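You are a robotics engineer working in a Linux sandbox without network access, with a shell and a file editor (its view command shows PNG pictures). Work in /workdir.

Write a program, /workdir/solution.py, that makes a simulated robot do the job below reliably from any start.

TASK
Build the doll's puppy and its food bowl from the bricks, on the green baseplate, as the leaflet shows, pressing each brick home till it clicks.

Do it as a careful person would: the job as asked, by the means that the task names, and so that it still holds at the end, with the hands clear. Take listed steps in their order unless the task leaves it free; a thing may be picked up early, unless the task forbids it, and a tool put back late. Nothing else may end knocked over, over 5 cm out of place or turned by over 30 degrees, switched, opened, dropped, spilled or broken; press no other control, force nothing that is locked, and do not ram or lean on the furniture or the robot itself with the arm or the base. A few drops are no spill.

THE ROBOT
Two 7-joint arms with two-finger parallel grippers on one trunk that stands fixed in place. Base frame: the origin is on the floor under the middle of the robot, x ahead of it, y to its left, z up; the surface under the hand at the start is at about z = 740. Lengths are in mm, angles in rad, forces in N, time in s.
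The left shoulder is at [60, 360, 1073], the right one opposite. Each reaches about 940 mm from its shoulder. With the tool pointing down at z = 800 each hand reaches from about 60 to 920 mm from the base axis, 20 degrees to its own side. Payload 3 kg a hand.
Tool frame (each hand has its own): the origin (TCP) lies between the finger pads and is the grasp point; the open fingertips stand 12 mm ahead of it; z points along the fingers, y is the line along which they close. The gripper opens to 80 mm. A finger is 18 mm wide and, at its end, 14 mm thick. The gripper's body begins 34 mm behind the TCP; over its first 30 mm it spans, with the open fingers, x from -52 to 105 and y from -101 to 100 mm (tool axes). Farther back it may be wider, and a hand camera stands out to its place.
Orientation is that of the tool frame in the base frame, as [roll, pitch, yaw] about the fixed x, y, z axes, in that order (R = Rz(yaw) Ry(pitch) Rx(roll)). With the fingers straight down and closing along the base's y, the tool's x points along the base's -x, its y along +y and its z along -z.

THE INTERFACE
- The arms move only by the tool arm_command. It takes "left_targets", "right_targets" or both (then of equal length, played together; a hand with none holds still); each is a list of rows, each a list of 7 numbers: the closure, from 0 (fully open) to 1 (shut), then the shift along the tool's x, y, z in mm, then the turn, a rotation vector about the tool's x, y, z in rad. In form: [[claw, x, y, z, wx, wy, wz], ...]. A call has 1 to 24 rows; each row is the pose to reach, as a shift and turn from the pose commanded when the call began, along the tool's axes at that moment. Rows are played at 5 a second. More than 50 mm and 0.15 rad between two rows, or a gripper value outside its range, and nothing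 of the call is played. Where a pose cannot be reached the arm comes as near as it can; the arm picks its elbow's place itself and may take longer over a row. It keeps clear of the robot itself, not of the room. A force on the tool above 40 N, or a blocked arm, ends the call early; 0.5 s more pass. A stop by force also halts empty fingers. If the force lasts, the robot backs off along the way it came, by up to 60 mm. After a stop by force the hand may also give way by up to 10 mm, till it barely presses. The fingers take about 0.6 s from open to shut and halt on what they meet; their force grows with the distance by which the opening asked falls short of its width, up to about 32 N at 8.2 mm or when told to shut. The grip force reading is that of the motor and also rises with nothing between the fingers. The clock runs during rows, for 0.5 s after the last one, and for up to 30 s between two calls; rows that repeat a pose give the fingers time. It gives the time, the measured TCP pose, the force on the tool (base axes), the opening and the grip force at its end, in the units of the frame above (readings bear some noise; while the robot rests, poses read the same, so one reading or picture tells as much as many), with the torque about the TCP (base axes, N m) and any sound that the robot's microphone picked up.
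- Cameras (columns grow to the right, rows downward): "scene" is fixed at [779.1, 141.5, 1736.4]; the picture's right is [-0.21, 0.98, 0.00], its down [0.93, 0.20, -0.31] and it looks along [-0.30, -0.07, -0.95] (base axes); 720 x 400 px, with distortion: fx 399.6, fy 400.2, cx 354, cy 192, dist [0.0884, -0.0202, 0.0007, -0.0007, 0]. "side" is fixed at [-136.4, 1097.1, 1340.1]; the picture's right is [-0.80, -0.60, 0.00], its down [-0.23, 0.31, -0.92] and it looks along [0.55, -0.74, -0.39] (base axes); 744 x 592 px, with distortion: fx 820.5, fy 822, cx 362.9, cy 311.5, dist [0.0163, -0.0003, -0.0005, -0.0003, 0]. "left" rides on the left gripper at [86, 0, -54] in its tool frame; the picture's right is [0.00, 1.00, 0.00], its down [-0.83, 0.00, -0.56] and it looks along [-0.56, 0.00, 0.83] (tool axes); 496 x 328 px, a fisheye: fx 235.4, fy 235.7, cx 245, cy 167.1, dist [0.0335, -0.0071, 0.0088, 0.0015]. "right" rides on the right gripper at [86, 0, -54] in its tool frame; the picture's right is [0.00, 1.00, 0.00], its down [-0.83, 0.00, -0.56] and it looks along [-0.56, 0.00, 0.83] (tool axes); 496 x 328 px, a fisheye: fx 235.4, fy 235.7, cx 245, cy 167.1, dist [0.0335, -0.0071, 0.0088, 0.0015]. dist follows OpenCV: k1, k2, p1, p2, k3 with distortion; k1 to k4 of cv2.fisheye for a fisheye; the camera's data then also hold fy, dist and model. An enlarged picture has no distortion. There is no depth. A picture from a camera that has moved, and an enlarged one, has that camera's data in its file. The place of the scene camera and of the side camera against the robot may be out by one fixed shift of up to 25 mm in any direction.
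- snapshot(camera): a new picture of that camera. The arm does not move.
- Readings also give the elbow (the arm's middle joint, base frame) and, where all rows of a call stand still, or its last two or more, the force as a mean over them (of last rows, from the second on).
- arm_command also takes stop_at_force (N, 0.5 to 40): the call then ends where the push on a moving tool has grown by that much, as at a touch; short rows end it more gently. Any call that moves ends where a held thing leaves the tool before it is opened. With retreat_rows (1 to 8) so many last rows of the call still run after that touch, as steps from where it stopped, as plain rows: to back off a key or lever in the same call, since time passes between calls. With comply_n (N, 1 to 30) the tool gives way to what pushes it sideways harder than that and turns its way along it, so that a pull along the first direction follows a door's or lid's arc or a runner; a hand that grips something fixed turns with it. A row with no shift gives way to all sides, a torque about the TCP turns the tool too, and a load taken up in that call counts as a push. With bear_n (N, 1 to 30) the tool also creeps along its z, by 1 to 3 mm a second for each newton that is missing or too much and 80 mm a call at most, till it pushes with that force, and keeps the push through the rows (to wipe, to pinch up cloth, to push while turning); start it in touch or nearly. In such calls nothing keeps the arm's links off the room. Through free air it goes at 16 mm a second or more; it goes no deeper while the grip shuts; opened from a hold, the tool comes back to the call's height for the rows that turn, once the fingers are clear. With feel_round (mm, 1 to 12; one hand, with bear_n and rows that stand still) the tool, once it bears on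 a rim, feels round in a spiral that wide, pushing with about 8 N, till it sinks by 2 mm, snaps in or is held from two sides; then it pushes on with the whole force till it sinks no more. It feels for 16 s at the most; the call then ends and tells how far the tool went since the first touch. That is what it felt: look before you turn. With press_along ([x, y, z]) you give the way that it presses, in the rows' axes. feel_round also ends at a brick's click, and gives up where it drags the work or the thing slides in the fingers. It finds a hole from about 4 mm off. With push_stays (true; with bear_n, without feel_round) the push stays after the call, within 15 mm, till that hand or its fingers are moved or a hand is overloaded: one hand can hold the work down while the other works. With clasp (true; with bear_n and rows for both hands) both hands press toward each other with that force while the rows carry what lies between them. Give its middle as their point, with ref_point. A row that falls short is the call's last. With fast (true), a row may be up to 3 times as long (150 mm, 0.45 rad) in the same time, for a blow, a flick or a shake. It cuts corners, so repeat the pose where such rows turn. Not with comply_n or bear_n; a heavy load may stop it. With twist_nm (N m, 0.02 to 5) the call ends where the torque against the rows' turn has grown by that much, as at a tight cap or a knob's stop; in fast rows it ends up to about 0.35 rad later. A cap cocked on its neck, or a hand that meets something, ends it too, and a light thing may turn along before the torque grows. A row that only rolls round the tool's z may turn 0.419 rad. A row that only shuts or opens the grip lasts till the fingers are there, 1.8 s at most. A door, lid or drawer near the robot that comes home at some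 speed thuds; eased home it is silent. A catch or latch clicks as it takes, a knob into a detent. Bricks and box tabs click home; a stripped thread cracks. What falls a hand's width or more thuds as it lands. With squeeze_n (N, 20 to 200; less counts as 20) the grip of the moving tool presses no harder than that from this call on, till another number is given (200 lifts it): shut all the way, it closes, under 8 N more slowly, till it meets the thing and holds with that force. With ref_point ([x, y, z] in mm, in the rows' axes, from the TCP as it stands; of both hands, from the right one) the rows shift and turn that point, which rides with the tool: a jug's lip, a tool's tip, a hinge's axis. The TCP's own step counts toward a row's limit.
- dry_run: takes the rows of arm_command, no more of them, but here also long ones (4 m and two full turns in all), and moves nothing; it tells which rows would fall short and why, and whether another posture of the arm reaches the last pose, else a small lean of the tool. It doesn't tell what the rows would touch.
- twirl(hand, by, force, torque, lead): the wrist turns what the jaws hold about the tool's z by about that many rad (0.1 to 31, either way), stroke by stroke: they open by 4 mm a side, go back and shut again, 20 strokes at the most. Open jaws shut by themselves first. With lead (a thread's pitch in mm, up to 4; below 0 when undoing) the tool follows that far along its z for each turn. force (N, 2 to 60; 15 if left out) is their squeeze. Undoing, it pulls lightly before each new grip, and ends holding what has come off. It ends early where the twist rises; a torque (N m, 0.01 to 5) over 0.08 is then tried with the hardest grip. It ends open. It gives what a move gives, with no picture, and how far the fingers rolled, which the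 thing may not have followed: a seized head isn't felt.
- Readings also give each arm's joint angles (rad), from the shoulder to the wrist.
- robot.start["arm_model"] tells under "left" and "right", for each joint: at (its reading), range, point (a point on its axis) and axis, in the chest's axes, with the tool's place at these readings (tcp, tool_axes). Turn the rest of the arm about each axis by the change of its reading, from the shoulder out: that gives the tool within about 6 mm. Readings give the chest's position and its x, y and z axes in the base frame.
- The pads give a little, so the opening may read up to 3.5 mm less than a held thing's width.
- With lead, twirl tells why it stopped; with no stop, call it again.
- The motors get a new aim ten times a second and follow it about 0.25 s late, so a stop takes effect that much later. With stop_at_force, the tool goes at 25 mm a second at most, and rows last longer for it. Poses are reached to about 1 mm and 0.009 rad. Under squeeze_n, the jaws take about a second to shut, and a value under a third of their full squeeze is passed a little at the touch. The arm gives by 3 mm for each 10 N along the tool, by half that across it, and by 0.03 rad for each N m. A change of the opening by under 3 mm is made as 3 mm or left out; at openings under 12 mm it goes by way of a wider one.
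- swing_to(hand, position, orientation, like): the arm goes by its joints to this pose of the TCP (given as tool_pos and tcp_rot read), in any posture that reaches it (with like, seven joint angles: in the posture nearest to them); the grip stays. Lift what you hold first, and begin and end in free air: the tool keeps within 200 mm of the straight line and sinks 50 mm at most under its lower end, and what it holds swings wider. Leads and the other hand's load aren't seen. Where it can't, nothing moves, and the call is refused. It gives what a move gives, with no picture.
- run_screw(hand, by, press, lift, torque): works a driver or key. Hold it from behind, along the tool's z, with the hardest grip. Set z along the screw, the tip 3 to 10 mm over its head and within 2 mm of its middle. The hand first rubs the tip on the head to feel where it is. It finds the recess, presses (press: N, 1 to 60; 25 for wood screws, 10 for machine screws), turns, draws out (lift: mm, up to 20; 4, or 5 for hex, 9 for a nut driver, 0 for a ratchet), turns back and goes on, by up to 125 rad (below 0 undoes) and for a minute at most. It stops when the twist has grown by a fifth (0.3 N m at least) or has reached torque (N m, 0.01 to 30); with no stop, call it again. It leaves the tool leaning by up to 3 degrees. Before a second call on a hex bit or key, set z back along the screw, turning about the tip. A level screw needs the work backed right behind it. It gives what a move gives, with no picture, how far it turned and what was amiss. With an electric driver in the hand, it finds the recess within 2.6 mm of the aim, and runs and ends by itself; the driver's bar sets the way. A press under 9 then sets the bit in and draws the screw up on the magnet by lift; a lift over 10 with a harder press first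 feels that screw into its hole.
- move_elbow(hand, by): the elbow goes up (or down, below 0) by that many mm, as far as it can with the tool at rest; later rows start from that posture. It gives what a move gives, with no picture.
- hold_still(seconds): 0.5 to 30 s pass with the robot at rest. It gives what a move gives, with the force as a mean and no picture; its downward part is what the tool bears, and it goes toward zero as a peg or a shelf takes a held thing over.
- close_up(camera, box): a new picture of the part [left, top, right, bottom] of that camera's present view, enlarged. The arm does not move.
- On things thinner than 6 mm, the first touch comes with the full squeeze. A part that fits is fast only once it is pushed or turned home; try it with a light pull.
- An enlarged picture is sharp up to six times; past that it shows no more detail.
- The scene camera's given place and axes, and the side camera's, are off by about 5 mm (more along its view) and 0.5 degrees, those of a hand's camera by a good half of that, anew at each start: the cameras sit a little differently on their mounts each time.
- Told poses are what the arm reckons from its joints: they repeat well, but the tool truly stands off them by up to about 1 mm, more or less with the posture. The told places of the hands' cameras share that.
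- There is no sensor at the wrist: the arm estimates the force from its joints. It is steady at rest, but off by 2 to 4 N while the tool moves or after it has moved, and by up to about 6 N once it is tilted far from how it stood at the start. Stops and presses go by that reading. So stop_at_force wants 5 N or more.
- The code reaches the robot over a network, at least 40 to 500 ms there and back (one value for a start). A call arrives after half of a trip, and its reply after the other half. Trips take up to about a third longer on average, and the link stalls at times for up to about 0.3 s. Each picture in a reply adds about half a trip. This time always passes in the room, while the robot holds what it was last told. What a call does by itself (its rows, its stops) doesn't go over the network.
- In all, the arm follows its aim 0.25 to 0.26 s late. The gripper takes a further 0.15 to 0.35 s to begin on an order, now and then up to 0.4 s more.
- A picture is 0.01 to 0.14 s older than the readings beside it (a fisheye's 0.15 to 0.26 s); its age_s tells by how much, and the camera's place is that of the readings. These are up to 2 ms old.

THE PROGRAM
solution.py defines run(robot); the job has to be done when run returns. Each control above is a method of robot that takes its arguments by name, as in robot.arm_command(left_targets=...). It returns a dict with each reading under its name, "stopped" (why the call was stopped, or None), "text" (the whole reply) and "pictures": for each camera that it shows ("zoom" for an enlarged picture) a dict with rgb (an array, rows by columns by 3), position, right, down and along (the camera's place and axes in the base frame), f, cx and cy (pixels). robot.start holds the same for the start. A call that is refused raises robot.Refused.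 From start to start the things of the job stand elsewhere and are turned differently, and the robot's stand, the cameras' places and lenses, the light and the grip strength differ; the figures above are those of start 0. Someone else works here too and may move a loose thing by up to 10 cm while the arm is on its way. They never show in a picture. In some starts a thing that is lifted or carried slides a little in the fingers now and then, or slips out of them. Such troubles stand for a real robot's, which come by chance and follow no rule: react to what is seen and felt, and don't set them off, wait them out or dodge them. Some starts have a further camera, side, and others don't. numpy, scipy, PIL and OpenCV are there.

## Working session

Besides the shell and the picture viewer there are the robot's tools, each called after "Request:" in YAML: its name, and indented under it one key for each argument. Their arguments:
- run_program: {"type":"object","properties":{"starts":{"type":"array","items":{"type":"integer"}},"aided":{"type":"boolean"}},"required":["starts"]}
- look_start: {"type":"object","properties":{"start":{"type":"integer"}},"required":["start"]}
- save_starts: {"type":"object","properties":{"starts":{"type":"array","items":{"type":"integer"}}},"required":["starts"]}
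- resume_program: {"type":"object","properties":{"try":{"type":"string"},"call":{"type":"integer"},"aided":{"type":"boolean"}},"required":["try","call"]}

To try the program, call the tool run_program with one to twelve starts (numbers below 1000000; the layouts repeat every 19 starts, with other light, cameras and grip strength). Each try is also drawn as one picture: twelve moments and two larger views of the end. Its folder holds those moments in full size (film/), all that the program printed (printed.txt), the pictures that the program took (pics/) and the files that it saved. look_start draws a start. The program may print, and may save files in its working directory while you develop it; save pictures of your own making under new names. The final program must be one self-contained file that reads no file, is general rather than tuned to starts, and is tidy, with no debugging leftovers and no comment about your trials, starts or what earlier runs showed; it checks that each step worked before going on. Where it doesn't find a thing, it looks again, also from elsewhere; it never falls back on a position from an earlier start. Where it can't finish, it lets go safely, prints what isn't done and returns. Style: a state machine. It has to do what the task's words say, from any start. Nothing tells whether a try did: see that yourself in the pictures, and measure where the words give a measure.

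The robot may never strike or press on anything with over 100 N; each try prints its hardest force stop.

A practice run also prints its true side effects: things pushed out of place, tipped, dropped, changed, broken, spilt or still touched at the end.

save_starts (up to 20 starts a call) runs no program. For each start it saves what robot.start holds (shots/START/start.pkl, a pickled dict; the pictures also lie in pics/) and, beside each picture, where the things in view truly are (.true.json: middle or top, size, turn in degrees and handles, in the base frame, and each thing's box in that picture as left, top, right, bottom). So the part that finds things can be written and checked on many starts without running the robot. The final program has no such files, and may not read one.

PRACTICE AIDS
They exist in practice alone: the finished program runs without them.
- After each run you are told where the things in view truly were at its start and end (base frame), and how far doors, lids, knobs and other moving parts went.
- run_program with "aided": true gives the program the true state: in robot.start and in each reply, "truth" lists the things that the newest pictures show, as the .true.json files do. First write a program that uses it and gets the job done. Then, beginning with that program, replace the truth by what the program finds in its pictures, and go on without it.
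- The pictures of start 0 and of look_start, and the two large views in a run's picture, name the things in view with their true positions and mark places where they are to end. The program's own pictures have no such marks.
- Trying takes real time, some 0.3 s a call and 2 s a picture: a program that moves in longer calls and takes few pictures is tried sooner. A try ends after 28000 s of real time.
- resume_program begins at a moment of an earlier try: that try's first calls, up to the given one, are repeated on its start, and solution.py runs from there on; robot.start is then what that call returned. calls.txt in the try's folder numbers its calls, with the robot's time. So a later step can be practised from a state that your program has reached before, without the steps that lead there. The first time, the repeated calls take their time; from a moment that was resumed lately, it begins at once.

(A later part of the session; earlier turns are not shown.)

```bash
cd /workdir && cat src/a_model.py src/b_vision.py
```

```text
"""Builds the doll's puppy and its food bowl from bricks on the green baseplate.

The hand cameras find the pieces by colour and by fitting the edges of their
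known shapes.  Every piece is picked, lined up with its seat in one picture that
shows both, pressed until it clicks and then looked at again.  Lengths are in mm,
angles in rad, and a pose is a 4 x 4 matrix in the robot's base frame.
"""
from collections import Counter
from contextlib import suppress
from dataclasses import dataclass, field
from enum import Enum, auto
from itertools import chain, islice, product

import cv2
import numpy as np
from scipy import ndimage
from scipy.spatial import cKDTree
from scipy.spatial.transform import Rotation

# ---------------------------------------------------------------- geometry

QUARTER = np.pi / 2
FINGERS_DOWN = np.diag([-1.0, 1.0, -1.0, 1.0])


def shift(x=0.0, y=0.0, z=0.0):
    pose = np.eye(4)
    pose[:3, 3] = x, y, z
    return pose


def turn(x=0.0, y=0.0, z=0.0):
    pose = np.eye(4)
    pose[:3, :3] = cv2.Rodrigues(np.array([x, y, z], float))[0]
    return pose


def level(x, y, z, yaw):
    return shift(x, y, z) @ turn(z=yaw)


def inverse(pose):
    back = np.eye(4)
    back[:3, :3] = pose[:3, :3].T
    back[:3, 3] = -pose[:3, :3].T @ pose[:3, 3]
    return back


def apply(pose, points):
    return np.asarray(points, float) @ pose[:3, :3].T + pose[:3, 3]


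def offset(start, end):
    """Shift and rotation vector from one pose to another, in the first one's axes."""
    step = inverse(start) @ end
    return np.r_[step[:3, 3], Rotation.from_matrix(step[:3, :3]).as_rotvec()]


def moved(pose, step):
    return pose @ shift(*step[:3]) @ turn(*step[3:])


def raised(pose, height):
    return shift(z=height) @ pose


def heading(pose):
    """The turn about the vertical of a piece, or of a tool that points down."""
    return np.arctan2(-pose[0, 1], pose[1, 1])


def levelled(pose, z):
    return level(*pose[:2, 3], z, heading(pose))


def wrap(angle, period=2 * np.pi):
    return (angle + period / 2) % period - period / 2


def apart(a, b):
    """Horizontal distance between two poses."""
    return float(np.hypot(*(a[:2, 3] - b[:2, 3])))


def block(x, y, z):
    """The bounding planes (normal, distance) of a box with the given ranges."""
    return np.array([[-1, 0, 0, -x[0]], [1, 0, 0, x[1]], [0, -1, 0, -y[0]],
                     [0, 1, 0, y[1]], [0, 0, -1, -z[0]], [0, 0, 1, z[1]]], float)


@dataclass
class Edges:
    """Edge samples of a rigid body, in its own frame."""
    points: np.ndarray
    directions: np.ndarray
    on_stud: np.ndarray

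    @classmethod
    def along(cls, lines, spacing):
        points, directions = [], []
        for a, b in np.asarray(lines, float):
            length = np.linalg.norm(b - a)
            count = max(2, int(length / spacing))
            points.append(a + np.outer((np.arange(count) + 0.7) / (count + 0.4), b - a))
            directions.append(np.tile((b - a) / length, (count, 1)))
        return cls(np.vstack(points), np.vstack(directions), np.zeros(sum(map(len, points)), bool))

    @classmethod
    def rings(cls, centres, z, radii):
        angle = np.arange(12) * np.pi / 6 + 0.13
        ring = np.c_[np.cos(angle), np.sin(angle), 0 * angle]
        points = np.reshape([ring * radius + [x, y, z] for x, y in centres for radius in radii], (-1, 3))
        directions = np.tile(ring[:, [1, 0, 2]] * [-1, 1, 0], (len(radii) * len(centres), 1))
        return cls(points, directions, np.ones(len(points), bool))

    @classmethod
    def joined(cls, parts):
        return cls(*(np.concatenate([getattr(part, name) for part in parts])
                     for name in ("points", "directions", "on_stud")))

    def __len__(self):
        return len(self.points)

    def __getitem__(self, pick):
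        return Edges(self.points[pick], self.directions[pick], self.on_stud[pick])

    def placed(self, pose):
        return Edges(apply(pose, self.points), self.directions @ pose[:3, :3].T, self.on_stud)


# ---------------------------------------------------------------- the bricks and the leaflet's plan

PITCH, BRICK, PLATE = 16.0, 19.2, 6.4
STUD_HEIGHT, STUD_RADII, TUBE_RADII, PIN_RADII = 4.3, (4.62, 2.88), (6.5, 5.0), (3.0,)
PLAY, BEVEL, WALL, SLOPE_LIP = 0.1, 0.17, 2.8, 7.1
TABLE = 740.0


def stud_grid(long, wide):
    return (np.array(list(product(range(long), range(wide)))) - [(long - 1) / 2, (wide - 1) / 2]) * PITCH


def ring_of(corners):
    """The lines that join corners to a closed ring."""
    return list(zip(corners, corners[1:] + corners[:1]))


class Shape:
    """A piece's body, studs and edges; the origin is the middle of its underside."""

    def __init__(self, long, wide, height, form="studded"):
        self.half = np.array([long, wide]) * PITCH / 2 - PLAY
        self.height, self.area, self.sloped = height, long * wide * PITCH ** 2, form == "sloped"
        self.period = 2 * np.pi if self.sloped else QUARTER if long == wide else np.pi
        (a, b), low, high = self.half - BEVEL, BEVEL, height - BEVEL
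        grid = stud_grid(long, wide)
        count = wide * {"studded": long, "sloped": 1, "smooth": 0}[form]
        self.studs = grid[:count]
        self.crown = self.studs.mean(0) if count else np.zeros(2)
        self.top = height + (STUD_HEIGHT if count else 0.0)
        self.planes = block((-a, a), (-b, b), (low, high))
        profile = [(-a, low), (a, low), (a, high), (-a, high)]
        if self.sloped:
            profile[2:3] = [(a, SLOPE_LIP), (0, high)]
            normal = np.array([high - SLOPE_LIP, 0, a]) / np.hypot(high - SLOPE_LIP, a)
            self.planes = np.vstack([self.planes, np.r_[normal, normal[2] * high]])
        lines = [((x, -b, z), (x, b, z)) for x, z in profile]
        lines += [line for y in (-b, b) for line in ring_of([(x, y, z) for x, z in profile])]
        rims = Edges.rings(self.studs, self.top, STUD_RADII)
        self.edges = Edges.joined([Edges.along(lines, 1.5), rims])
        self.absent_studs = Edges.rings(grid[count:], height + STUD_HEIGHT, STUD_RADII)
        hollow = ring_of([(x * (a - WALL), y * (b - WALL), 0) for x, y in ((1, 1), (1, -1), (-1, -1), (-1, 1))])
        tubes = Edges.rings(stud_grid(long - 1, max(wide - 1, 1)), 0, TUBE_RADII if wide > 1 else PIN_RADII)
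        self.underside = Edges.joined([Edges.along(hollow, 1.5), tubes])
        self.middle = np.array([0, 0, height / 2])
        self.hull = np.vstack([np.reshape(lines, (-1, 3)), rims.points])
        self.surface = np.vstack([Edges.along(lines, 4.0).points, np.reshape(lines, (-1, 3)),
                                  rims.points[::3], [(0, 0, height)]])

    def edges_facing(self, eye):
        """The edges, with the studs only for an eye above them and the hollow only for one below."""
        if eye[2] > self.top:
            return self.edges
        return Edges.joined([self.edges[~self.edges.on_stud]] + [self.underside] * int(eye[2] < 0))


@dataclass(frozen=True, eq=False)
class Kind:
    name: str
    colour: str
    shape: Shape


SQUARE_BRICK, SQUARE_PLATE = Shape(2, 2, BRICK), Shape(2, 2, PLATE)
SQUARE_TILE = Shape(2, 2, PLATE, "smooth")
BASEPLATE = Kind("green baseplate", "green", Shape(10, 6, PLATE))
WHITE_2X2 = Kind("white 2x2 brick", "white", SQUARE_BRICK)
WHITE_2X3 = Kind("white 2x3 brick", "white", Shape(3, 2, BRICK))
WHITE_2X6 = Kind("white 2x6 plate", "white", Shape(6, 2, PLATE))
ORANGE_2X2 = Kind("orange 2x2 brick", "orange", SQUARE_BRICK)
ORANGE_2X4 = Kind("orange 2x4 brick", "orange", Shape(4, 2, BRICK))
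ORANGE_PLATE = Kind("orange 2x4 plate", "orange", Shape(4, 2, PLATE))
ORANGE_SLOPE = Kind("orange sloped brick", "orange", Shape(2, 2, BRICK, "sloped"))
BLUE_2X2 = Kind("blue 2x2 brick", "blue", SQUARE_BRICK)
YELLOW_TILE = Kind("yellow 2x2 tile", "yellow", SQUARE_TILE)
BROWN_TILE = Kind("brown 2x2 tile", "brown", SQUARE_TILE)
BROWN_1X2 = Kind("brown 1x2 brick", "brown", Shape(2, 1, BRICK))
BLACK_TILE = Kind("black 1x2 tile", "black", Shape(2, 1, PLATE, "smooth"))
RED_PLATE = Kind("red 2x2 plate", "red", SQUARE_PLATE)
PINK_PLATE = Kind("pink 2x2 plate", "pink", SQUARE_PLATE)


@dataclass(frozen=True, eq=False)
class Seat:
    """Where a piece belongs on the baseplate; its height is counted in plates, and so many studs hold it."""
    step: int
    kind: Kind
    x: float
    y: float
    plates: int
    studs: int = 4
    crosswise: bool = False
    overhanging: bool = False

    @property
    def pose(self):
        return level(self.x, self.y, self.plates * PLATE, QUARTER * self.crosswise)


# The puppy looks along the baseplate's +x, with the bowl at its right.
PLAN = [
    Seat(2, WHITE_2X2, -48, 0, 1), Seat(2, WHITE_2X2, 16, 0, 1),
    Seat(3, ORANGE_2X2, -48, 0, 4), Seat(3, ORANGE_2X2, 16, 0, 4),
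    Seat(4, BLUE_2X2, 64, -32, 1), Seat(4, YELLOW_TILE, 64, -32, 4),
    Seat(5, WHITE_2X6, -16, 0, 7, studs=8),
    Seat(6, ORANGE_2X4, -32, 0, 8, studs=8), Seat(6, WHITE_2X2, 16, 0, 8),
    Seat(7, BROWN_TILE, -16, 0, 11), Seat(7, RED_PLATE, 16, 0, 11),
    Seat(7, ORANGE_SLOPE, -48, 0, 11),
    Seat(8, WHITE_2X3, 24, 0, 12),
    Seat(9, ORANGE_PLATE, 16, 0, 15, crosswise=True),
    Seat(9, BLACK_TILE, 40, 0, 15, studs=2, crosswise=True, overhanging=True),
    Seat(10, ORANGE_2X2, 16, 0, 16),
    Seat(10, BROWN_1X2, 16, 24, 16, studs=2, overhanging=True),
    Seat(10, BROWN_1X2, 16, -24, 16, studs=2, overhanging=True),
    Seat(11, ORANGE_PLATE, 16, 0, 19, studs=8, crosswise=True), Seat(11, PINK_PLATE, 16, 0, 20),
]
KINDS = list(dict.fromkeys(seat.kind for seat in PLAN))


@dataclass(eq=False)
class Piece:
    kind: Kind
    pose: np.ndarray
    score: float = 1.0

    @property
    def body(self):
        return self.kind.shape, self.pose

    @property
    def astray(self):
        """Whether it does anything but stand upright on the table."""
        return not np.allclose(self.pose[2], [0, 0, 1, TABLE])

    def like_poses(self):
        """All upright poses in which the piece looks the same."""
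        angles = [0] if self.astray else np.arange(0, 6, self.kind.shape.period)
        return [self.pose @ turn(z=angle) for angle in angles]

    def pose_like(self, other):
        return min(self.like_poses(), key=lambda pose: abs(wrap(heading(pose) - heading(other))))


# ---------------------------------------------------------------- the gripper, in its tool frame

TIP, FINGER_HALF, WIDEST = 12.0, 9.4, 80.0
# Boxes, each given by its x, y and z ranges; a finger's y counts from its pad.
FINGER = [((-FINGER_HALF, FINGER_HALF), (0, 14.5), (-7, TIP)), ((-10, 10), (8, 18), (-13, -5)),
          ((-10, 10), (8, 21), (-13, -9)), ((-10.5, 10.5), (12, 24), (-17, -13)),
          ((-10.5, 10.5), (12, 26.5), (-35, -17))]
PALM = ((-22, 22), (-101, 101), (-66, -34))
HOUSING = [((-30, 30), (-101, 101), (-112, -66)), ((-55, 0), (-15, 15), (-112, -45)),
           ((0, 106), (-18, 18), (-112, -50)), ((-48, 48), (-92, 48), (-170, -110)),
           ((-75, 75), (-75, 75), (-260, -150))]


def finger_blocks(opening):
    near = [(x, (opening / 2 + y[0], opening / 2 + y[1]), z) for x, y, z in FINGER]
    return near + [(x, (-y[1], -y[0]), z) for x, y, z in near]


def pad_edges(opening):
    """The edges of the black finger pads that a hand's camera sees."""
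    lines = np.array([[(8.6, 9.5, 9.0), (9.6, 9.0, -6.7)], [(8.6, 3.0, 9.0), (8.6, 12.0, 9.0)],
                      [(9.6, 3.0, -6.7), (9.6, 9.0, -6.7)], [(-7.5, 2.0, -6.7), (-7.5, 7.9, -6.7)],
                      [(9.6, 7.9, -6.7), (-7.5, 7.9, -6.7)]]) + [0, opening / 2, 0]
    return Edges.along([*lines, *(lines * [1, -1, 1])], 0.6)


# ---------------------------------------------------------------- fitting edges in pictures

BINS = 12


class View:
    """A picture without distortion, its camera's pose (x right, y down, z ahead) and its gripper (pose, opening)."""

    def __init__(self, rgb, pose, focal, centre, gripper):
        self.rgb, self.pose, self.focal, self.centre = rgb, pose, focal, np.asarray(centre, float)
        self.gripper = gripper
        self.eye = pose[:3, 3]
        self.matrix = np.array([[focal, 0, centre[0]], [0, focal, centre[1]], [0, 0, 1.0]])
        self._slopes, self._votes = {}, {}

    def project(self, points):
        local = apply(inverse(self.pose), points)
        return self.centre + self.focal * local[..., :2] / np.maximum(local[..., 2:], 1.0)

    def on_plane(self, pixels, z):
        pixels = np.asarray(pixels, float)
        rays = np.concatenate([(pixels - self.centre) / self.focal, np.ones_like(pixels[..., :1])], -1)
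        rays = rays @ self.pose[:3, :3].T
        return self.eye + rays * (z - self.eye[2]) / rays[..., 2:]

    def contains(self, pixels, margin=3):
        size = np.array(self.rgb.shape[1::-1])
        return np.all((pixels >= margin) & (pixels < size - margin), axis=-1)

    def crop(self, rows, columns):
        centre = self.centre - [columns.start, rows.start]
        return View(self.rgb[rows, columns], self.pose, self.focal, centre, self.gripper)

    def scale(self, point):
        """Pixels per mm at a point."""
        return self.focal / ((point - self.eye) @ self.pose[:3, 2])

    def slopes(self, blur):
        """The colour gradients and the strength that sets an edge apart from the grain."""
        if blur not in self._slopes:
            tone = np.log(cv2.GaussianBlur(self.rgb.astype(np.float32), (0, 0), blur) + 24.0)
            across = cv2.Sobel(tone, cv2.CV_32F, 1, 0, scale=blur / 8)
            down = cv2.Sobel(tone, cv2.CV_32F, 0, 1, scale=blur / 8)
            grain = np.median(np.sqrt((across[::3, ::3] ** 2 + down[::3, ::3] ** 2).sum(-1)))
            self._slopes[blur] = across, down, 0.012 + 1.5 * float(grain)
        return self._slopes[blur]

    def votes(self, blur):
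        """For each edge direction, how much each pixel looks like such an edge (0 to 1)."""
        if blur not in self._votes:
            across, down, grain = self.slopes(blur)
            xx, xy, yy = ((a * b).sum(-1) for a, b in ((across, across), (across, down), (down, down)))
            maps = []
            for angle in np.arange(BINS) * np.pi / BINS:
                c, s = np.float32(np.cos(angle)), np.float32(np.sin(angle))
                normal = np.maximum(c * c * xx + 2 * c * s * xy + s * s * yy, 0)
                maps.append(normal / (normal + 4 * np.maximum(xx + yy - normal, 0) + grain ** 2))
            self._votes[blur] = np.stack(maps)
        return self._votes[blur]


def shaded_by_solid(planes, eye, points):
    """Which points a convex solid hides from the eye."""
    start = planes[:, :3] @ eye - planes[:, 3] + 0.08
    rate = (points - eye) @ planes[:, :3].T
    cross = -start / np.where(np.abs(rate) < 1e-9, 1e-9, rate)
    enter = np.where(rate < 0, cross, 0).max(1)
    leave = np.where(rate >= 0, cross, 1).min(1)
    return enter < np.minimum(leave, 1)


def shaded_by_piece(shape, pose, eye, points):
    back = inverse(pose)
    eye, points = apply(back, eye), apply(back, points)
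    hidden = shaded_by_solid(shape.planes, eye, points)
    if len(shape.studs) and eye[2] > shape.top:
        low, high = shape.studs.min(0), shape.studs.max(0)
        for z in np.linspace(shape.height, shape.top, 3):
            below = points[:, 2] < min(z + 0.01, shape.top - 0.1)
            part = (z - eye[2]) / np.minimum(points[:, 2:] - eye[2], -1e-6)
            at = eye[:2] + part * (points[:, :2] - eye[:2])
            stud = np.clip(low + np.round((at - low) / PITCH) * PITCH, low, high)
            hidden |= below & (np.linalg.norm(at - stud, axis=1) < STUD_RADII[0] + 0.3)
    return hidden


def in_picture(view, edges, pose):
    """The edges' pixels, their unit normals, and the pixels' derivatives by the body's six motions."""
    to_camera = inverse(view.pose) @ pose
    local = apply(to_camera, edges.points)
    depth = np.maximum(local[:, 2], 1.0)
    flat = local[:, :2] / depth[:, None]
    axes = to_camera[:3, :3]
    by_shift = (axes[:2] - flat[:, :, None] * axes[2]) * (view.focal / depth)[:, None, None]
    by_turn = np.cross(edges.points[:, None, :], by_shift)
    along = np.einsum("nij,nj->ni", by_shift, edges.directions)
    normals = along[:, ::-1] * [1, -1] / (np.linalg.norm(along, axis=1, keepdims=True) + 1e-9)
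    return view.centre + view.focal * flat, normals, np.concatenate([by_shift, by_turn], 2)


def in_sight(view, points, bodies):
    """Which points lie in a picture and are hidden neither by its gripper nor by the bodies (shape, pose)."""
    seen = view.contains(view.project(points))
    for shape, pose in bodies:
        seen[seen] = ~shaded_by_piece(shape, pose, view.eye, points[seen])
    back = inverse(view.gripper[0])
    for ranges in finger_blocks(view.gripper[1]) + [PALM]:
        planes = block(*ranges) + [0, 0, 0, 0.5]
        seen[seen] = ~shaded_by_solid(planes, apply(back, view.eye), apply(back, points[seen]))
    return seen


def visible_edges(view, parts, pose, others=()):
    """The edges that a view shows of a body made of parts (shape, pose in the body), among other bodies."""
    edges = Edges.joined([shape.edges_facing(apply(inverse(pose @ at), view.eye)).placed(at) for shape, at in parts])
    return edges[in_sight(view, apply(pose, edges.points), [(shape, pose @ at) for shape, at in parts] + list(others))]


def edge_votes(view, pixels, normals, blur):
    """The picture's support for edges at the given pixels; any leading axes are kept."""
    votes = view.votes(blur)
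    bins = np.round(np.arctan2(normals[:, 1], normals[:, 0]) * BINS / np.pi).astype(int) % BINS
    column = np.clip(np.rint(pixels[..., 0]).astype(np.int32), 0, votes.shape[2] - 1)
    row = np.clip(np.rint(pixels[..., 1]).astype(np.int32), 0, votes.shape[1] - 1)
    return votes[bins, row, column]


def blur_for(pixels):
    return min((1.0, 1.5, 2.2, 3.2, 4.5), key=lambda blur: abs(blur - pixels))


def search_pose(view, edges, pose, reach, spacing=0.7, most=260):
    """The best supported pose on a grid; reach gives the range of each of the six motions."""
    edges = edges[np.unique(np.linspace(0, len(edges) - 1, most).astype(int))]
    scale = view.scale(apply(pose, edges.points.mean(0)))
    lever = np.sqrt((edges.points ** 2).sum(1).mean())
    steps = np.r_[[spacing] * 3, [1.3 * spacing / lever] * 3]
    axes = [np.arange(-np.ceil(r / s), np.ceil(r / s) + 1) * s for r, s in zip(reach, steps)]
    shifts = np.stack(np.meshgrid(*axes[:3]), -1).reshape(-1, 3)
    best, best_score = pose, -np.inf
    for angles in np.stack(np.meshgrid(*axes[3:]), -1).reshape(-1, 3):
        turned = pose @ turn(*angles)
        _, normals, _ = in_picture(view, edges, turned)
        points = apply(turned, edges.points) + (shifts @ pose[:3, :3].T)[:, None]
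        score = edge_votes(view, view.project(points), normals, blur_for(0.45 * spacing * scale)).mean(1)
        if score.max() > best_score:
            best, best_score = pose @ shift(*shifts[score.argmax()]) @ turn(*angles), score.max()
    return best


def nearest_edges(view, pixels, normals, window, blur):
    """How far along its normal each sample lies from the picture's edge, and that edge's weight."""
    across, down, grain = view.slopes(blur)
    reach = np.linspace(-window, window, 2 * int(np.ceil(window / 0.6)) + 1)
    at = (pixels[:, None] + reach[:, None] * normals[:, None]).astype(np.float32)
    gx, gy = (cv2.remap(image, at[..., 0], at[..., 1], cv2.INTER_LINEAR) for image in (across, down))
    nx, ny = normals[:, 0, None, None], normals[:, 1, None, None]
    strength = ((gx * nx + gy * ny) ** 2).sum(-1)
    quality = strength / (strength + 4 * ((gx * ny - gy * nx) ** 2).sum(-1) + grain ** 2)
    strength = np.sqrt(strength)
    peak = (strength[:, 1:-1] >= strength[:, :-2]) & (strength[:, 1:-1] > strength[:, 2:])
    merit = peak * (quality * strength ** 0.3 * np.exp(-(reach / window) ** 2))[:, 1:-1]
    rows, index = np.arange(len(pixels)), merit.argmax(1) + 1
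    before, top, after = (strength[rows, index + k] for k in (-1, 0, 1))
    between = np.clip(0.5 * (after - before) / (2 * top - before - after + 1e-9), -0.5, 0.5)
    return reach[index] + between * (reach[1] - reach[0]), quality[rows, index] * peak.any(1)


def refine_pose(sightings, pose, prior, spread, window=1.0):
    """Least-squares pose from (view, edges) pairs, held to a prior pose by the given spread."""
    stiffness = np.diag(1.0 / np.square(spread))
    for width in window * np.array([1.0, 1.0, 0.7, 0.7, 0.5, 0.5]):
        matrix, pull = stiffness.copy(), stiffness @ offset(pose, prior)
        for view, edges in (sighting for sighting in sightings if len(sighting[1])):
            scale = view.scale(apply(pose, edges.points.mean(0)))
            pixels, normals, motion = in_picture(view, edges, pose)
            reach = max(width * scale, 1.8)
            error, weight = nearest_edges(view, pixels, normals, reach, blur_for(0.15 * scale))
            rows = np.einsum("ni,nij->nj", normals, motion)
            weight = weight / (1 + (error / (0.4 * reach)) ** 2) / (0.6 * scale) ** 2
            matrix += rows.T @ (rows * weight[:, None])
            pull += rows.T @ (error * weight)
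        pose = moved(pose, np.linalg.solve(matrix, pull))
    return pose


def support(view, edges, pose):
    """How well the picture bears out the edges at this pose, from 0 to 1."""
    if len(edges) < 8:
        return 0.0
    scale = view.scale(apply(pose, edges.points.mean(0)))
    pixels, normals, _ = in_picture(view, edges, pose)
    near = max(0.3 * scale, 1.1)
    error, weight = nearest_edges(view, pixels, normals, 2 * near, blur_for(0.15 * scale))
    return float(np.mean(weight * np.exp(-0.5 * (error / near) ** 2)))


def balanced_support(view, edges, pose):
    """Support in which studs and outer edges count alike, as studs also match one row off."""
    groups = [group for group in (edges[edges.on_stud], edges[~edges.on_stud]) if len(group) >= 8]
    return float(np.prod([support(view, group, pose) for group in groups]) ** (1 / len(groups))) if groups else 0.0
```

```bash
cd /workdir && cat src/c_finding.py src/c_strays.py
```

```text
# ---------------------------------------------------------------- finding things on the table


def plan_view(views, low, high, grain=0.5):
    """Pictures taken from one place, joined into one that looks straight down on the table.

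    It spans the rectangle from low to high (x, y) at the given mm per pixel, with the
    base's y to the right and its x downward.  What no picture shows stays black.
    """
    eye = views[0].eye
    pose = np.array([[0, 1, 0, eye[0]], [1, 0, 0, eye[1]], [0, 0, -1, eye[2]], [0, 0, 0, 1.0]])
    rows, columns = ((np.asarray(high) - low) / grain).astype(int)
    plan = View(None, pose, (eye[2] - TABLE) / grain, (eye[:2] - low)[::-1] / grain, views[0].gripper)
    total, weight = np.zeros((rows, columns, 3), np.float32), np.zeros((rows, columns), np.float32)
    for view in views:
        mapping = plan.matrix @ pose[:3, :3].T @ view.pose[:3, :3] @ np.linalg.inv(view.matrix)
        inside = np.zeros(view.rgb.shape[:2], np.uint8)
        inside[2:-2, 2:-2] = view.rgb[2:-2, 2:-2].any(-1)
        share = np.minimum(cv2.distanceTransform(inside, cv2.DIST_C, 3), 20)
        share = cv2.warpPerspective(share, mapping, (columns, rows))
        shrink = 0.4 * grain * view.focal / (eye[2] - TABLE)
        source = cv2.GaussianBlur(view.rgb, (0, 0), shrink) if shrink > 0.6 else view.rgb
        total += cv2.warpPerspective(source, mapping, (columns, rows)) * share[..., None]
        weight += share
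    plan.rgb = (total / np.maximum(weight, 1e-6)[..., None]).astype(np.uint8)
    return plan


# Each colour as it looks beside wood of the first colour, with its range from shade to full light.
PALETTE = [("wood", (170, 135, 100), 0.5, 1.5), ("wood", (112, 80, 56), 0.65, 1.2),
           ("white", (176, 158, 154), 0.5, 1.6), ("orange", (178, 63, 7), 0.6, 1.45),
           ("yellow", (190, 113, 4), 0.55, 1.45), ("brown", (86, 37, 17), 0.4, 1.4),
           ("red", (125, 9, 8), 0.35, 1.6), ("pink", (195, 80, 112), 0.5, 1.4),
           ("blue", (14, 34, 105), 0.35, 1.7), ("green", (14, 70, 22), 0.4, 1.8),
           ("black", (29, 21, 23), 0.3, 1.8)]
COLOURS = [*dict.fromkeys(entry[0] for entry in PALETTE), "unseen"]
WOOD, UNSEEN = COLOURS.index("wood"), COLOURS.index("unseen")
FAMILIES = [("white",), ("orange",), ("yellow",), ("brown", "black"), ("red",), ("pink",), ("blue",)]
FAINT, FAIRLY, CLEARLY = 0.25, 0.36, 0.42
LEAFLET_HEIGHT, LEAFLET_LEAN = 310.0, np.radians(28)
LOW_CLUTTER, TALL_CLUTTER = 30.0, 70.0


def colour_table():
    """The nearest palette colour for every RGB value, in steps of four."""
    samples = [(COLOURS.index(name), np.array(rgb) * light) for name, rgb, dim, bright in PALETTE
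               for light in np.geomspace(dim, bright, 14)]
    tree = cKDTree(np.log(np.array([rgb for _, rgb in samples]) + 30.0))
    cube = np.moveaxis(np.mgrid[2:320:4, 2:320:4, 2:320:4], 0, -1)
    return np.array([index for index, _ in samples], np.uint8)[tree.query(np.log(cube + 30.0))[1]]


COLOUR_TABLE = colour_table()


def wood_colour(rgb):
    """The table's colour in a picture that shows a good deal of it."""
    pixels = cv2.blur(rgb, (5, 5))[::4, ::4].reshape(-1, 3).astype(float)
    pixels = pixels[(pixels.min(1) > 20) & (pixels.max(1) < 250)]
    tint = np.log(pixels[:, [0, 2]] / pixels[:, 1:2])
    middle = np.array([0.28, -0.33])
    for radius in (0.17, 0.13, 0.1, 0.1):
        near = np.linalg.norm(tint - middle, axis=1) < radius
        if near.sum() < 50:
            return np.array(PALETTE[0][1], float)
        middle = np.median(tint[near], axis=0)
    return np.median(pixels[near], axis=0)


def colour_labels(view):
    """The colour of each pixel as an index of COLOURS; the fingers count as unseen."""
    balanced = cv2.GaussianBlur(view.rgb, (0, 0), 1.0) * (PALETTE[0][1] / wood_colour(view.rgb))
    steps = np.minimum(balanced / 4, len(COLOUR_TABLE) - 1).astype(int)
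    labels = cv2.medianBlur(COLOUR_TABLE[steps[..., 0], steps[..., 1], steps[..., 2]], 5)
    tool, opening = view.gripper
    fingers = covered_by(view, [apply(tool, list(product(*ranges))) for ranges in finger_blocks(opening + 1)])
    labels[cv2.dilate(fingers | ~view.rgb.any(-1), disc(2)) > 0] = UNSEEN
    return labels


def labelled(labels, colours):
    return np.uint8(np.isin(labels, [COLOURS.index(colour) for colour in colours]))


def disc(radius):
    return cv2.getStructuringElement(cv2.MORPH_ELLIPSE, (2 * int(round(radius)) + 1,) * 2)


def outline(view, shape, pose):
    return cv2.convexHull(np.int32(np.rint(view.project(apply(pose, shape.hull)))))[:, 0]


def covered_by(view, hulls):
    """The pixels that lie inside any of the given sets of points."""
    mask = np.zeros(view.rgb.shape[:2], np.uint8)
    for hull in hulls:
        cv2.fillConvexPoly(mask, cv2.convexHull(np.int32(np.rint(view.project(hull)))), 1)
    return mask


def silhouettes(view, bodies):
    return covered_by(view, [apply(pose, shape.hull) for shape, pose in bodies])


def match_outline(plan, blob, shape):
    """The upright poses in which a shape's outline covers a blob best."""
    rows, columns = np.nonzero(blob)
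    spot = plan.on_plane([columns.mean(), rows.mean()], TABLE + shape.height / 2)
    pad = int(np.linalg.norm(shape.half) * plan.scale(spot)) + 25
    gain = np.float32(blob[rows.min():rows.max() + 1, columns.min():columns.max() + 1]) - 0.5
    gain = cv2.copyMakeBorder(gain, pad, pad, pad, pad, cv2.BORDER_CONSTANT, value=-0.5)[::2, ::2]
    corner = np.array([columns.min(), rows.min()]) - pad
    poses, scores = [], []
    for yaw in np.arange(0, shape.period, np.pi / 24):
        pose = level(*spot[:2], TABLE, yaw)
        polygon = outline(plan, shape, pose)
        origin = polygon.min(0)
        stamp = np.zeros((np.ptp(polygon, axis=0) // 2 + 1)[::-1], np.float32)
        cv2.fillConvexPoly(stamp, (polygon - origin) // 2, 1.0)
        _, score, _, at = cv2.minMaxLoc(cv2.matchTemplate(gain, stamp, cv2.TM_CCORR))
        slide = plan.on_plane([corner + 2 * np.array(at), origin], TABLE + shape.height / 2)
        poses.append(shift(*(slide[0] - slide[1])) @ pose)
        scores.append(score)
    scores = np.array(scores)
    peaks = np.flatnonzero((scores >= np.roll(scores, 1)) & (scores > np.roll(scores, -1)))
    return [poses[i] for i in sorted(peaks, key=lambda i: -scores[i])[:4] if scores[i] > 0.75 * scores.max()]


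def fit_standing(view, parts, pose, reach, others=()):
    """The pose and the score of a body that stands on the table near a given pose."""
    spacing = max(0.7, reach / 8)
    edges = visible_edges(view, parts, pose, others)
    if len(edges) < 20:
        return pose, 0.0
    pose = search_pose(view, edges, pose, [reach, reach, 0, 0, 0, 0.1], spacing)
    edges = visible_edges(view, parts, pose, others)
    pose = refine_pose([(view, edges)], pose, pose, [3, 3, 0.5, 1e-5, 1e-5, 0.2], 1.5 * spacing)
    return pose, balanced_support(view, edges, pose)


def fit_piece(view, kind, pose, reach, others=()):
    pose, score = fit_standing(view, [(kind.shape, np.eye(4))], pose, reach, others)
    doubt = support(view, kind.shape.absent_studs, pose)
    if not len(kind.shape.studs):
        doubt = max(doubt, support(view, kind.shape.underside, raised(pose, kind.shape.height)))
    return Piece(kind, levelled(pose, TABLE), score * (1 - doubt))


def best_row(view, parts, pose, others=()):
    """A baseplate's pose, or one a stud's pitch off it if the picture holds more evidence for that."""
    poses = [pose @ shift(PITCH * x, PITCH * y) for x, y in ((0, 0), (1, 0), (-1, 0), (0, 1), (0, -1))]
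    edges = [visible_edges(view, parts, at, others) for at in poses]
    evidence = np.array([len(seen) * (support(view, seen, at) - FAINT) for seen, at in zip(edges, poses)])
    evidence[0] += 0.04 * abs(evidence[0])
    return poses[evidence.argmax()]


def find_baseplate(plan, labels, parts, former):
    """The pose and the score of the baseplate, with what is built on it, in a plan view."""
    scale = plan.scale([0, 0, TABLE])
    green = cv2.morphologyEx(labelled(labels, ["green"]), cv2.MORPH_OPEN, disc(3 * scale))
    bridged = cv2.dilate(green, np.ones((int(45 * scale),) * 2, np.uint8))
    count, blobs = cv2.connectedComponents(bridged)
    guesses = [] if former is None else [former]
    for blob in ((blobs == index) & green for index in range(1, count)):
        if 0.35 < blob.sum() / (BASEPLATE.shape.area * scale ** 2) < 1.5:
            filled = cv2.fillConvexPoly(np.zeros_like(green), cv2.convexHull(cv2.findNonZero(blob)), 1)
            guesses += match_outline(plan, filled, BASEPLATE.shape)

    def in_view(pose):
        return plan.contains(outline(plan, BASEPLATE.shape, pose), -4 * scale).all()

    fits = [(None, 0.0)]
    for pose in filter(in_view, guesses):
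        pose = pose if former is None else Piece(BASEPLATE, pose).pose_like(former)
        for _ in range(5):
            fitted, score = fit_standing(plan, parts, pose, 8.0)
            pose = best_row(plan, parts, fitted)
            if apart(pose, fitted) < 1:
                fits.append((pose, score * in_view(pose)))
                break
    return max(fits, key=lambda fit: fit[1])


def find_pieces(plan, labels):
    """The pieces that stand on the wood in a plan view."""
    scale = plan.scale([0, 0, TABLE])
    found = []
    for family in FAMILIES:
        kinds = [kind for kind in KINDS if kind.colour in family]
        areas = [kind.shape.area * scale ** 2 for kind in kinds]
        mask = cv2.morphologyEx(labelled(labels, family), cv2.MORPH_CLOSE, disc(1.5 * scale))
        for _ in range(3):
            mask = cv2.morphologyEx(mask, cv2.MORPH_OPEN, disc(3 * scale))
            _, blobs, stats, _ = cv2.connectedComponentsWithStats(mask)
            mask[:] = 0
            for index, (left, top, width, height, area) in enumerate(stats[1:], 1):
                if not 0.5 * min(areas) < area < 4 * max(areas):
                    continue
                margin = int(30 * scale)
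                window = (slice(max(top - margin, 0), top + height + margin),
                          slice(max(left - margin, 0), left + width + margin))
                view, blob = plan.crop(*window), np.uint8(blobs[window] == index)
                pieces = explain_blob(view, labels[window], blob, kinds)
                best = max(pieces, key=lambda piece: piece.score, default=None)
                if best is not None and best.score > FAINT:
                    found.append(best)
                    mask[window] |= blob > cv2.dilate(silhouettes(view, [best.body]), disc(2 * scale))
    return found


def is_gone(plan, labels, piece):
    """Whether a plan view shows bare wood where a piece was."""
    wood = labels[silhouettes(plan, [piece.body]) > 0] == WOOD
    return wood.sum() > 0.4 * cv2.contourArea(outline(plan, *piece.body))


def explain_blob(plan, labels, blob, kinds):
    """The pieces that may account for a blob of colour, scored by edges, colour and extent."""
    scale = plan.scale([0, 0, TABLE])
    for kind in kinds:
        if blob.sum() < 0.5 * kind.shape.area * scale ** 2:
            continue
        for pose in match_outline(plan, blob, kind.shape):
            piece = fit_piece(plan, kind, pose, 3.0)
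            if not plan.contains(outline(plan, *piece.body)).all():
                continue
            inside = silhouettes(plan, [piece.body])
            rim = cv2.dilate(inside, disc(5 * scale)) > cv2.dilate(inside, disc(1.5 * scale))
            if np.mean(labels[rim] == WOOD) < 0.35 or np.mean(labels[rim] == UNSEEN) > 0.1:
                continue
            own_colour = np.mean(labels[inside > 0] == COLOURS.index(kind.colour))
            piece.score *= (0.3 + 0.45 * blob[inside > 0].mean() + 0.25 * own_colour) * (1 - blob[rim].mean())
            yield piece


def columns_over(points, height):
    """Points that fill the space from the table up to a height over the given places."""
    return np.vstack([points + [0, 0, up] for up in np.linspace(0, height, int(height / 10) + 1)])


def find_leaflets(plan, labels, behind):
    """Points on the large white boards that stand on the table beyond a given x and lean back."""
    scale = plan.scale([0, 0, TABLE])
    white = cv2.morphologyEx(labelled(labels, ["white"]), cv2.MORPH_OPEN, disc(1.5 * scale))
    _, blobs, stats, _ = cv2.connectedComponentsWithStats(white)
    points, covered = [np.empty((0, 3))], np.zeros_like(white)
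    for index in 1 + np.flatnonzero(stats[1:, cv2.CC_STAT_AREA] > 5000 * scale ** 2):
        hull = cv2.convexHull(cv2.findNonZero(np.uint8(blobs == index)))
        cv2.fillConvexPoly(covered, hull, 1)
        corners = plan.on_plane(cv2.approxPolyDP(hull, 3 * scale, True)[:, 0], TABLE)
        for a, b in zip(corners, np.roll(corners, 1, axis=0)):
            back = np.array([b[1] - a[1], a[0] - b[0], 0]) / np.linalg.norm(b - a)
            back *= np.sign(back @ (corners.mean(0) - a))
            front = np.rint(plan.project(np.linspace(a, b, 9) - 6 * back)).astype(int)
            on_wood = plan.contains(front).sum() > 4 and np.mean(
                [labels[row, column] == WOOD for column, row in front[plan.contains(front)]]) > 0.5
            if back[0] > 0.8 and np.linalg.norm(b - a) > 40 and max(a[0], b[0]) > behind and on_wood:
                foot = np.linspace(a, b, int(np.linalg.norm(b - a) / 10) + 2)
                rise = back * np.sin(LEAFLET_LEAN) + [0, 0, np.cos(LEAFLET_LEAN)]
                points += [foot + rise * length for length in np.arange(0, LEAFLET_HEIGHT, 10.0)]
    return np.vstack(points), covered


def find_clutter(plan, labels, explained):
    """Points that bound whatever else stands on the table; brightly coloured things count as tall."""
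    scale = plan.scale([0, 0, TABLE])
    free = cv2.dilate(explained, disc(9 * scale)) == 0
    stride = int(7 * scale)
    points = []
    for names, height, width in ((("brown", "black"), LOW_CLUTTER, 1.5),
                                 (("yellow", "pink", "red", "orange", "green", "blue"), TALL_CLUTTER, 4)):
        mask = cv2.morphologyEx(labelled(labels, names) & free, cv2.MORPH_OPEN, disc(width * scale))
        _, blobs, stats, _ = cv2.connectedComponentsWithStats(mask)
        mask &= stats[blobs, cv2.CC_STAT_AREA] > 100 * scale ** 2
        rims = cv2.findContours(mask, cv2.RETR_EXTERNAL, cv2.CHAIN_APPROX_NONE)[0]
        pixels = np.vstack([np.empty((0, 2))] + [rim[::stride, 0] for rim in rims])
        points.append(columns_over(plan.on_plane(pixels, TABLE), height))
    return np.vstack(points)


# ---------------------------------------------------------------- finding a piece that may lie anyhow

FACES_UP = [turn(x=count * QUARTER) for count in range(4)] + [turn(y=QUARTER), turn(y=-QUARTER)]
# What each colour may be taken for, in the shade of a piece's own hollow for instance.
SHADES = {"white": ["white"], "orange": ["orange", "red"], "yellow": ["yellow", "orange"], "red": ["red"],
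          "pink": ["pink", "red"], "blue": ["blue"], "brown": ["brown", "black"], "black": ["black", "brown"]}


def values_at(image, view, points):
    pixels = np.int32(np.rint(view.project(points)))
    inside = view.contains(pixels, 0)
    return image[pixels[..., 1] * inside, pixels[..., 0] * inside] * inside


def depth_inside(points, bodies):
    """How deep points lie inside any of the bodies (shape, pose); outside them it is below zero."""
    depths = [(shape.planes[:, 3] - apply(inverse(pose), points) @ shape.planes[:, :3].T).min(-1)
              for shape, pose in bodies]
    return np.max(depths + [np.full(points.shape[:-1], -np.inf)], axis=0)


def unexplained(view, mask, kind, known):
    """The part of a mask of a kind's colour that the known pieces do not account for."""
    alike = [piece.body for piece in known if piece.kind.colour in SHADES[kind.colour]]
    return mask > cv2.dilate(silhouettes(view, alike), disc(3))


def coloured_spaces(views, masks, kind, place, known, build):
    """Clouds of points round a place that have a kind's colour from every side, the largest first."""
    bodies = [piece.body for piece in known]
    top = max([TABLE + 30] + [pose[2, 3] + shape.top for shape, pose in bodies])
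    grid = np.moveaxis(np.mgrid[-90:91:3, -90:91:3, TABLE + 1:top + 36:3], 0, -1) + [*place[:2], 0]
    votes = sum(np.float32(values_at(unexplained(view, mask, kind, known), view, grid))
                for view, mask in zip(views, masks))
    likely = votes > 1.5
    votes[likely] *= depth_inside(grid[likely], build) < -1
    for view, mask in zip(views, masks):
        votes[likely] -= in_sight(view, grid[likely], bodies) > values_at(mask, view, grid[likely])
    votes = ndimage.gaussian_filter(np.maximum(votes - 1.5, 0), 1.0)
    regions, count = ndimage.label(votes > 0.25 * votes.max())
    sizes = ndimage.sum(votes, regions, np.arange(count + 1))
    return [grid[regions == index] for index in 1 + np.argsort(-sizes[1:])[:3] if sizes[index] > 10]


def likely_axes(views, masks, count=7):
    """The sets of three square axes along which most of the edges inside the masks run."""
    frames = Rotation.random(40000, random_state=0).as_matrix()
    directions = frames[:5000, :, 2]
    votes = np.zeros(len(directions))
    for view, mask in zip(views, masks):
        across, down, grain = view.slopes(1.0)
        xx, xy, yy = ((a * b).sum(-1) for a, b in ((across, across), (across, down), (down, down)))
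        rows, columns = np.nonzero(mask & (xx + yy > 4 * grain ** 2))
        rows, columns = (index[::len(index) // 1000 + 1] for index in (rows, columns))
        angle = 0.5 * np.arctan2(2 * xy, xx - yy)[rows, columns]
        rays = np.c_[(np.c_[columns, rows] - view.centre) / view.focal, np.ones(len(rows))]
        normals = np.cross(rays, np.c_[-np.sin(angle), np.cos(angle), 0 * angle])
        local = np.float32(directions @ view.pose[:3, :3])
        off, along = (local @ np.float32(v.T / np.linalg.norm(v, axis=1)) for v in (normals, rays))
        votes += np.sqrt(np.exp(-off ** 2 / (0.005 * (1.001 - along ** 2))).sum(1) / (len(rows) + 100))
    nearest = cKDTree(np.vstack([directions, -directions])).query(frames.swapaxes(1, 2))[1]
    frames = frames[np.argsort(-votes[nearest % len(directions)].sum(1))]
    for _ in range(count):
        pose = np.eye(4)
        pose[:3, :3] = frames[0]
        yield pose
        frames = frames[np.abs(frames[0].T @ frames).max(1).min(1) < 0.985]


def best_shift(sightings, masks, pose, reach):
    """The evidence and the pose after the shift that lays the most edges on edges in the masks."""
    shifts = np.stack(np.meshgrid(*(np.arange(-most, most, 1.6) for most in reach)), -1).reshape(-1, 3)
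    shifts = shifts @ pose[:3, :3].T
    total = np.zeros(len(shifts))
    for (view, edges), mask in zip(sightings, masks):
        some = edges[::len(edges) // 70 + 1]
        points = apply(pose, some.points) + shifts[:, None]
        votes = edge_votes(view, view.project(points), in_picture(view, some, pose)[1], 1.5)
        total += (votes * values_at(mask, view, points) - FAINT).sum(1) * len(edges) / max(len(some), 1)
    return total.max(), shift(*shifts[total.argmax()]) @ pose


def fit_stray(views, masks, kind, space, bodies):
    """The evidence for the piece, turned any way, that the pictures bear out best near a cloud of points."""
    shape, middle = kind.shape, space.mean(0)

    def sightings(pose):
        return [(view, visible_edges(view, [(shape, np.eye(4))], pose, bodies)) for view in views]

    def polished(pose):
        for window in (3.0, 2.2, 1.5):
            pose = refine_pose(sightings(pose), pose, pose, [5, 5, 5, 0.2, 0.2, 0.2], window)
        counts, supports = np.transpose([
            (len(edges), support(view, edges, refine_pose([(view, edges)], pose, pose, [0.7] * 3 + [0.004] * 3)))
            for view, edges in sightings(pose)])
        return counts @ (supports - FAINT), Piece(kind, pose, counts @ supports / (counts.sum() + 20))

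    masks = [cv2.dilate(mask, disc(1.5 * view.scale(middle))) for view, mask in zip(views, masks)]
    near = [mask & cv2.dilate(covered_by(view, [space]), disc(7 * view.scale(middle)))
            for view, mask in zip(views, masks)]
    guesses = [shift(*middle) @ axes @ face @ turn(z=angle) @ shift(*-shape.middle)
               for axes in likely_axes(views, near) for face in FACES_UP
               for angle in np.arange(0, shape.period - 0.1, QUARTER)]
    reach = 8 + 0.45 * np.r_[shape.half, shape.height]
    guesses = sorted((best_shift(sightings(pose), masks, pose, reach) for pose in guesses), key=lambda fit: -fit[0])
    return max((polished(pose) for _, pose in guesses[:16]), key=lambda fit: fit[0])


def find_stray(views, kind, place, known, build):
    """The piece of a kind that pictures from several sides show near a place, among known pieces and the build."""
    known = [piece for piece in known if apart(piece.pose, shift(*place)) < 200]
    masks = [labelled(colour_labels(view), SHADES[kind.colour]) for view in views]
    fits = [fit_stray(views, masks, kind, space, [piece.body for piece in known])
            for space in coloured_spaces(views, masks, kind, place, known, build)]
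    for evidence, piece in sorted(fits, key=lambda fit: -fit[0]):
        points = apply(piece.pose, np.vstack([kind.shape.surface, kind.shape.middle]))
        if piece.score > CLEARLY and evidence > 80 and depth_inside(points, build).max() < 2.8:
            if piece.pose[2, 2] > 0.98 and piece.pose[2, 3] < TABLE + 2.0:
                piece.pose = levelled(piece.pose, TABLE)
            return piece
    return None


def suspect_places(scans, kind, last, known):
    """Where plan views show a kind's colour with no known piece to account for it, and its last place."""
    ranked = [(80.0, last)]
    for plan, labels in scans:
        scale = plan.scale([0, 0, TABLE])
        mask = np.uint8(unexplained(plan, labelled(labels, SHADES[kind.colour]), kind, known))
        mask = cv2.morphologyEx(cv2.morphologyEx(mask, cv2.MORPH_CLOSE, disc(scale)), cv2.MORPH_OPEN, disc(2 * scale))
        _, _, stats, centres = cv2.connectedComponentsWithStats(mask)
        for area, centre in zip(stats[1:, cv2.CC_STAT_AREA] / scale ** 2, centres[1:]):
            place = plan.on_plane(centre, TABLE + 10)
            if 60 < area < 4 * kind.shape.area:
                ranked.append((np.linalg.norm((place - last)[:2]) / 2 + 40 * abs(np.log(area / kind.shape.area)), place))
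    places = []
    for _, place in sorted(ranked, key=lambda entry: entry[0]):
        if all(np.linalg.norm((place - other)[:2]) > 35 for other in places):
            places.append(place)
    return places[:5]
```

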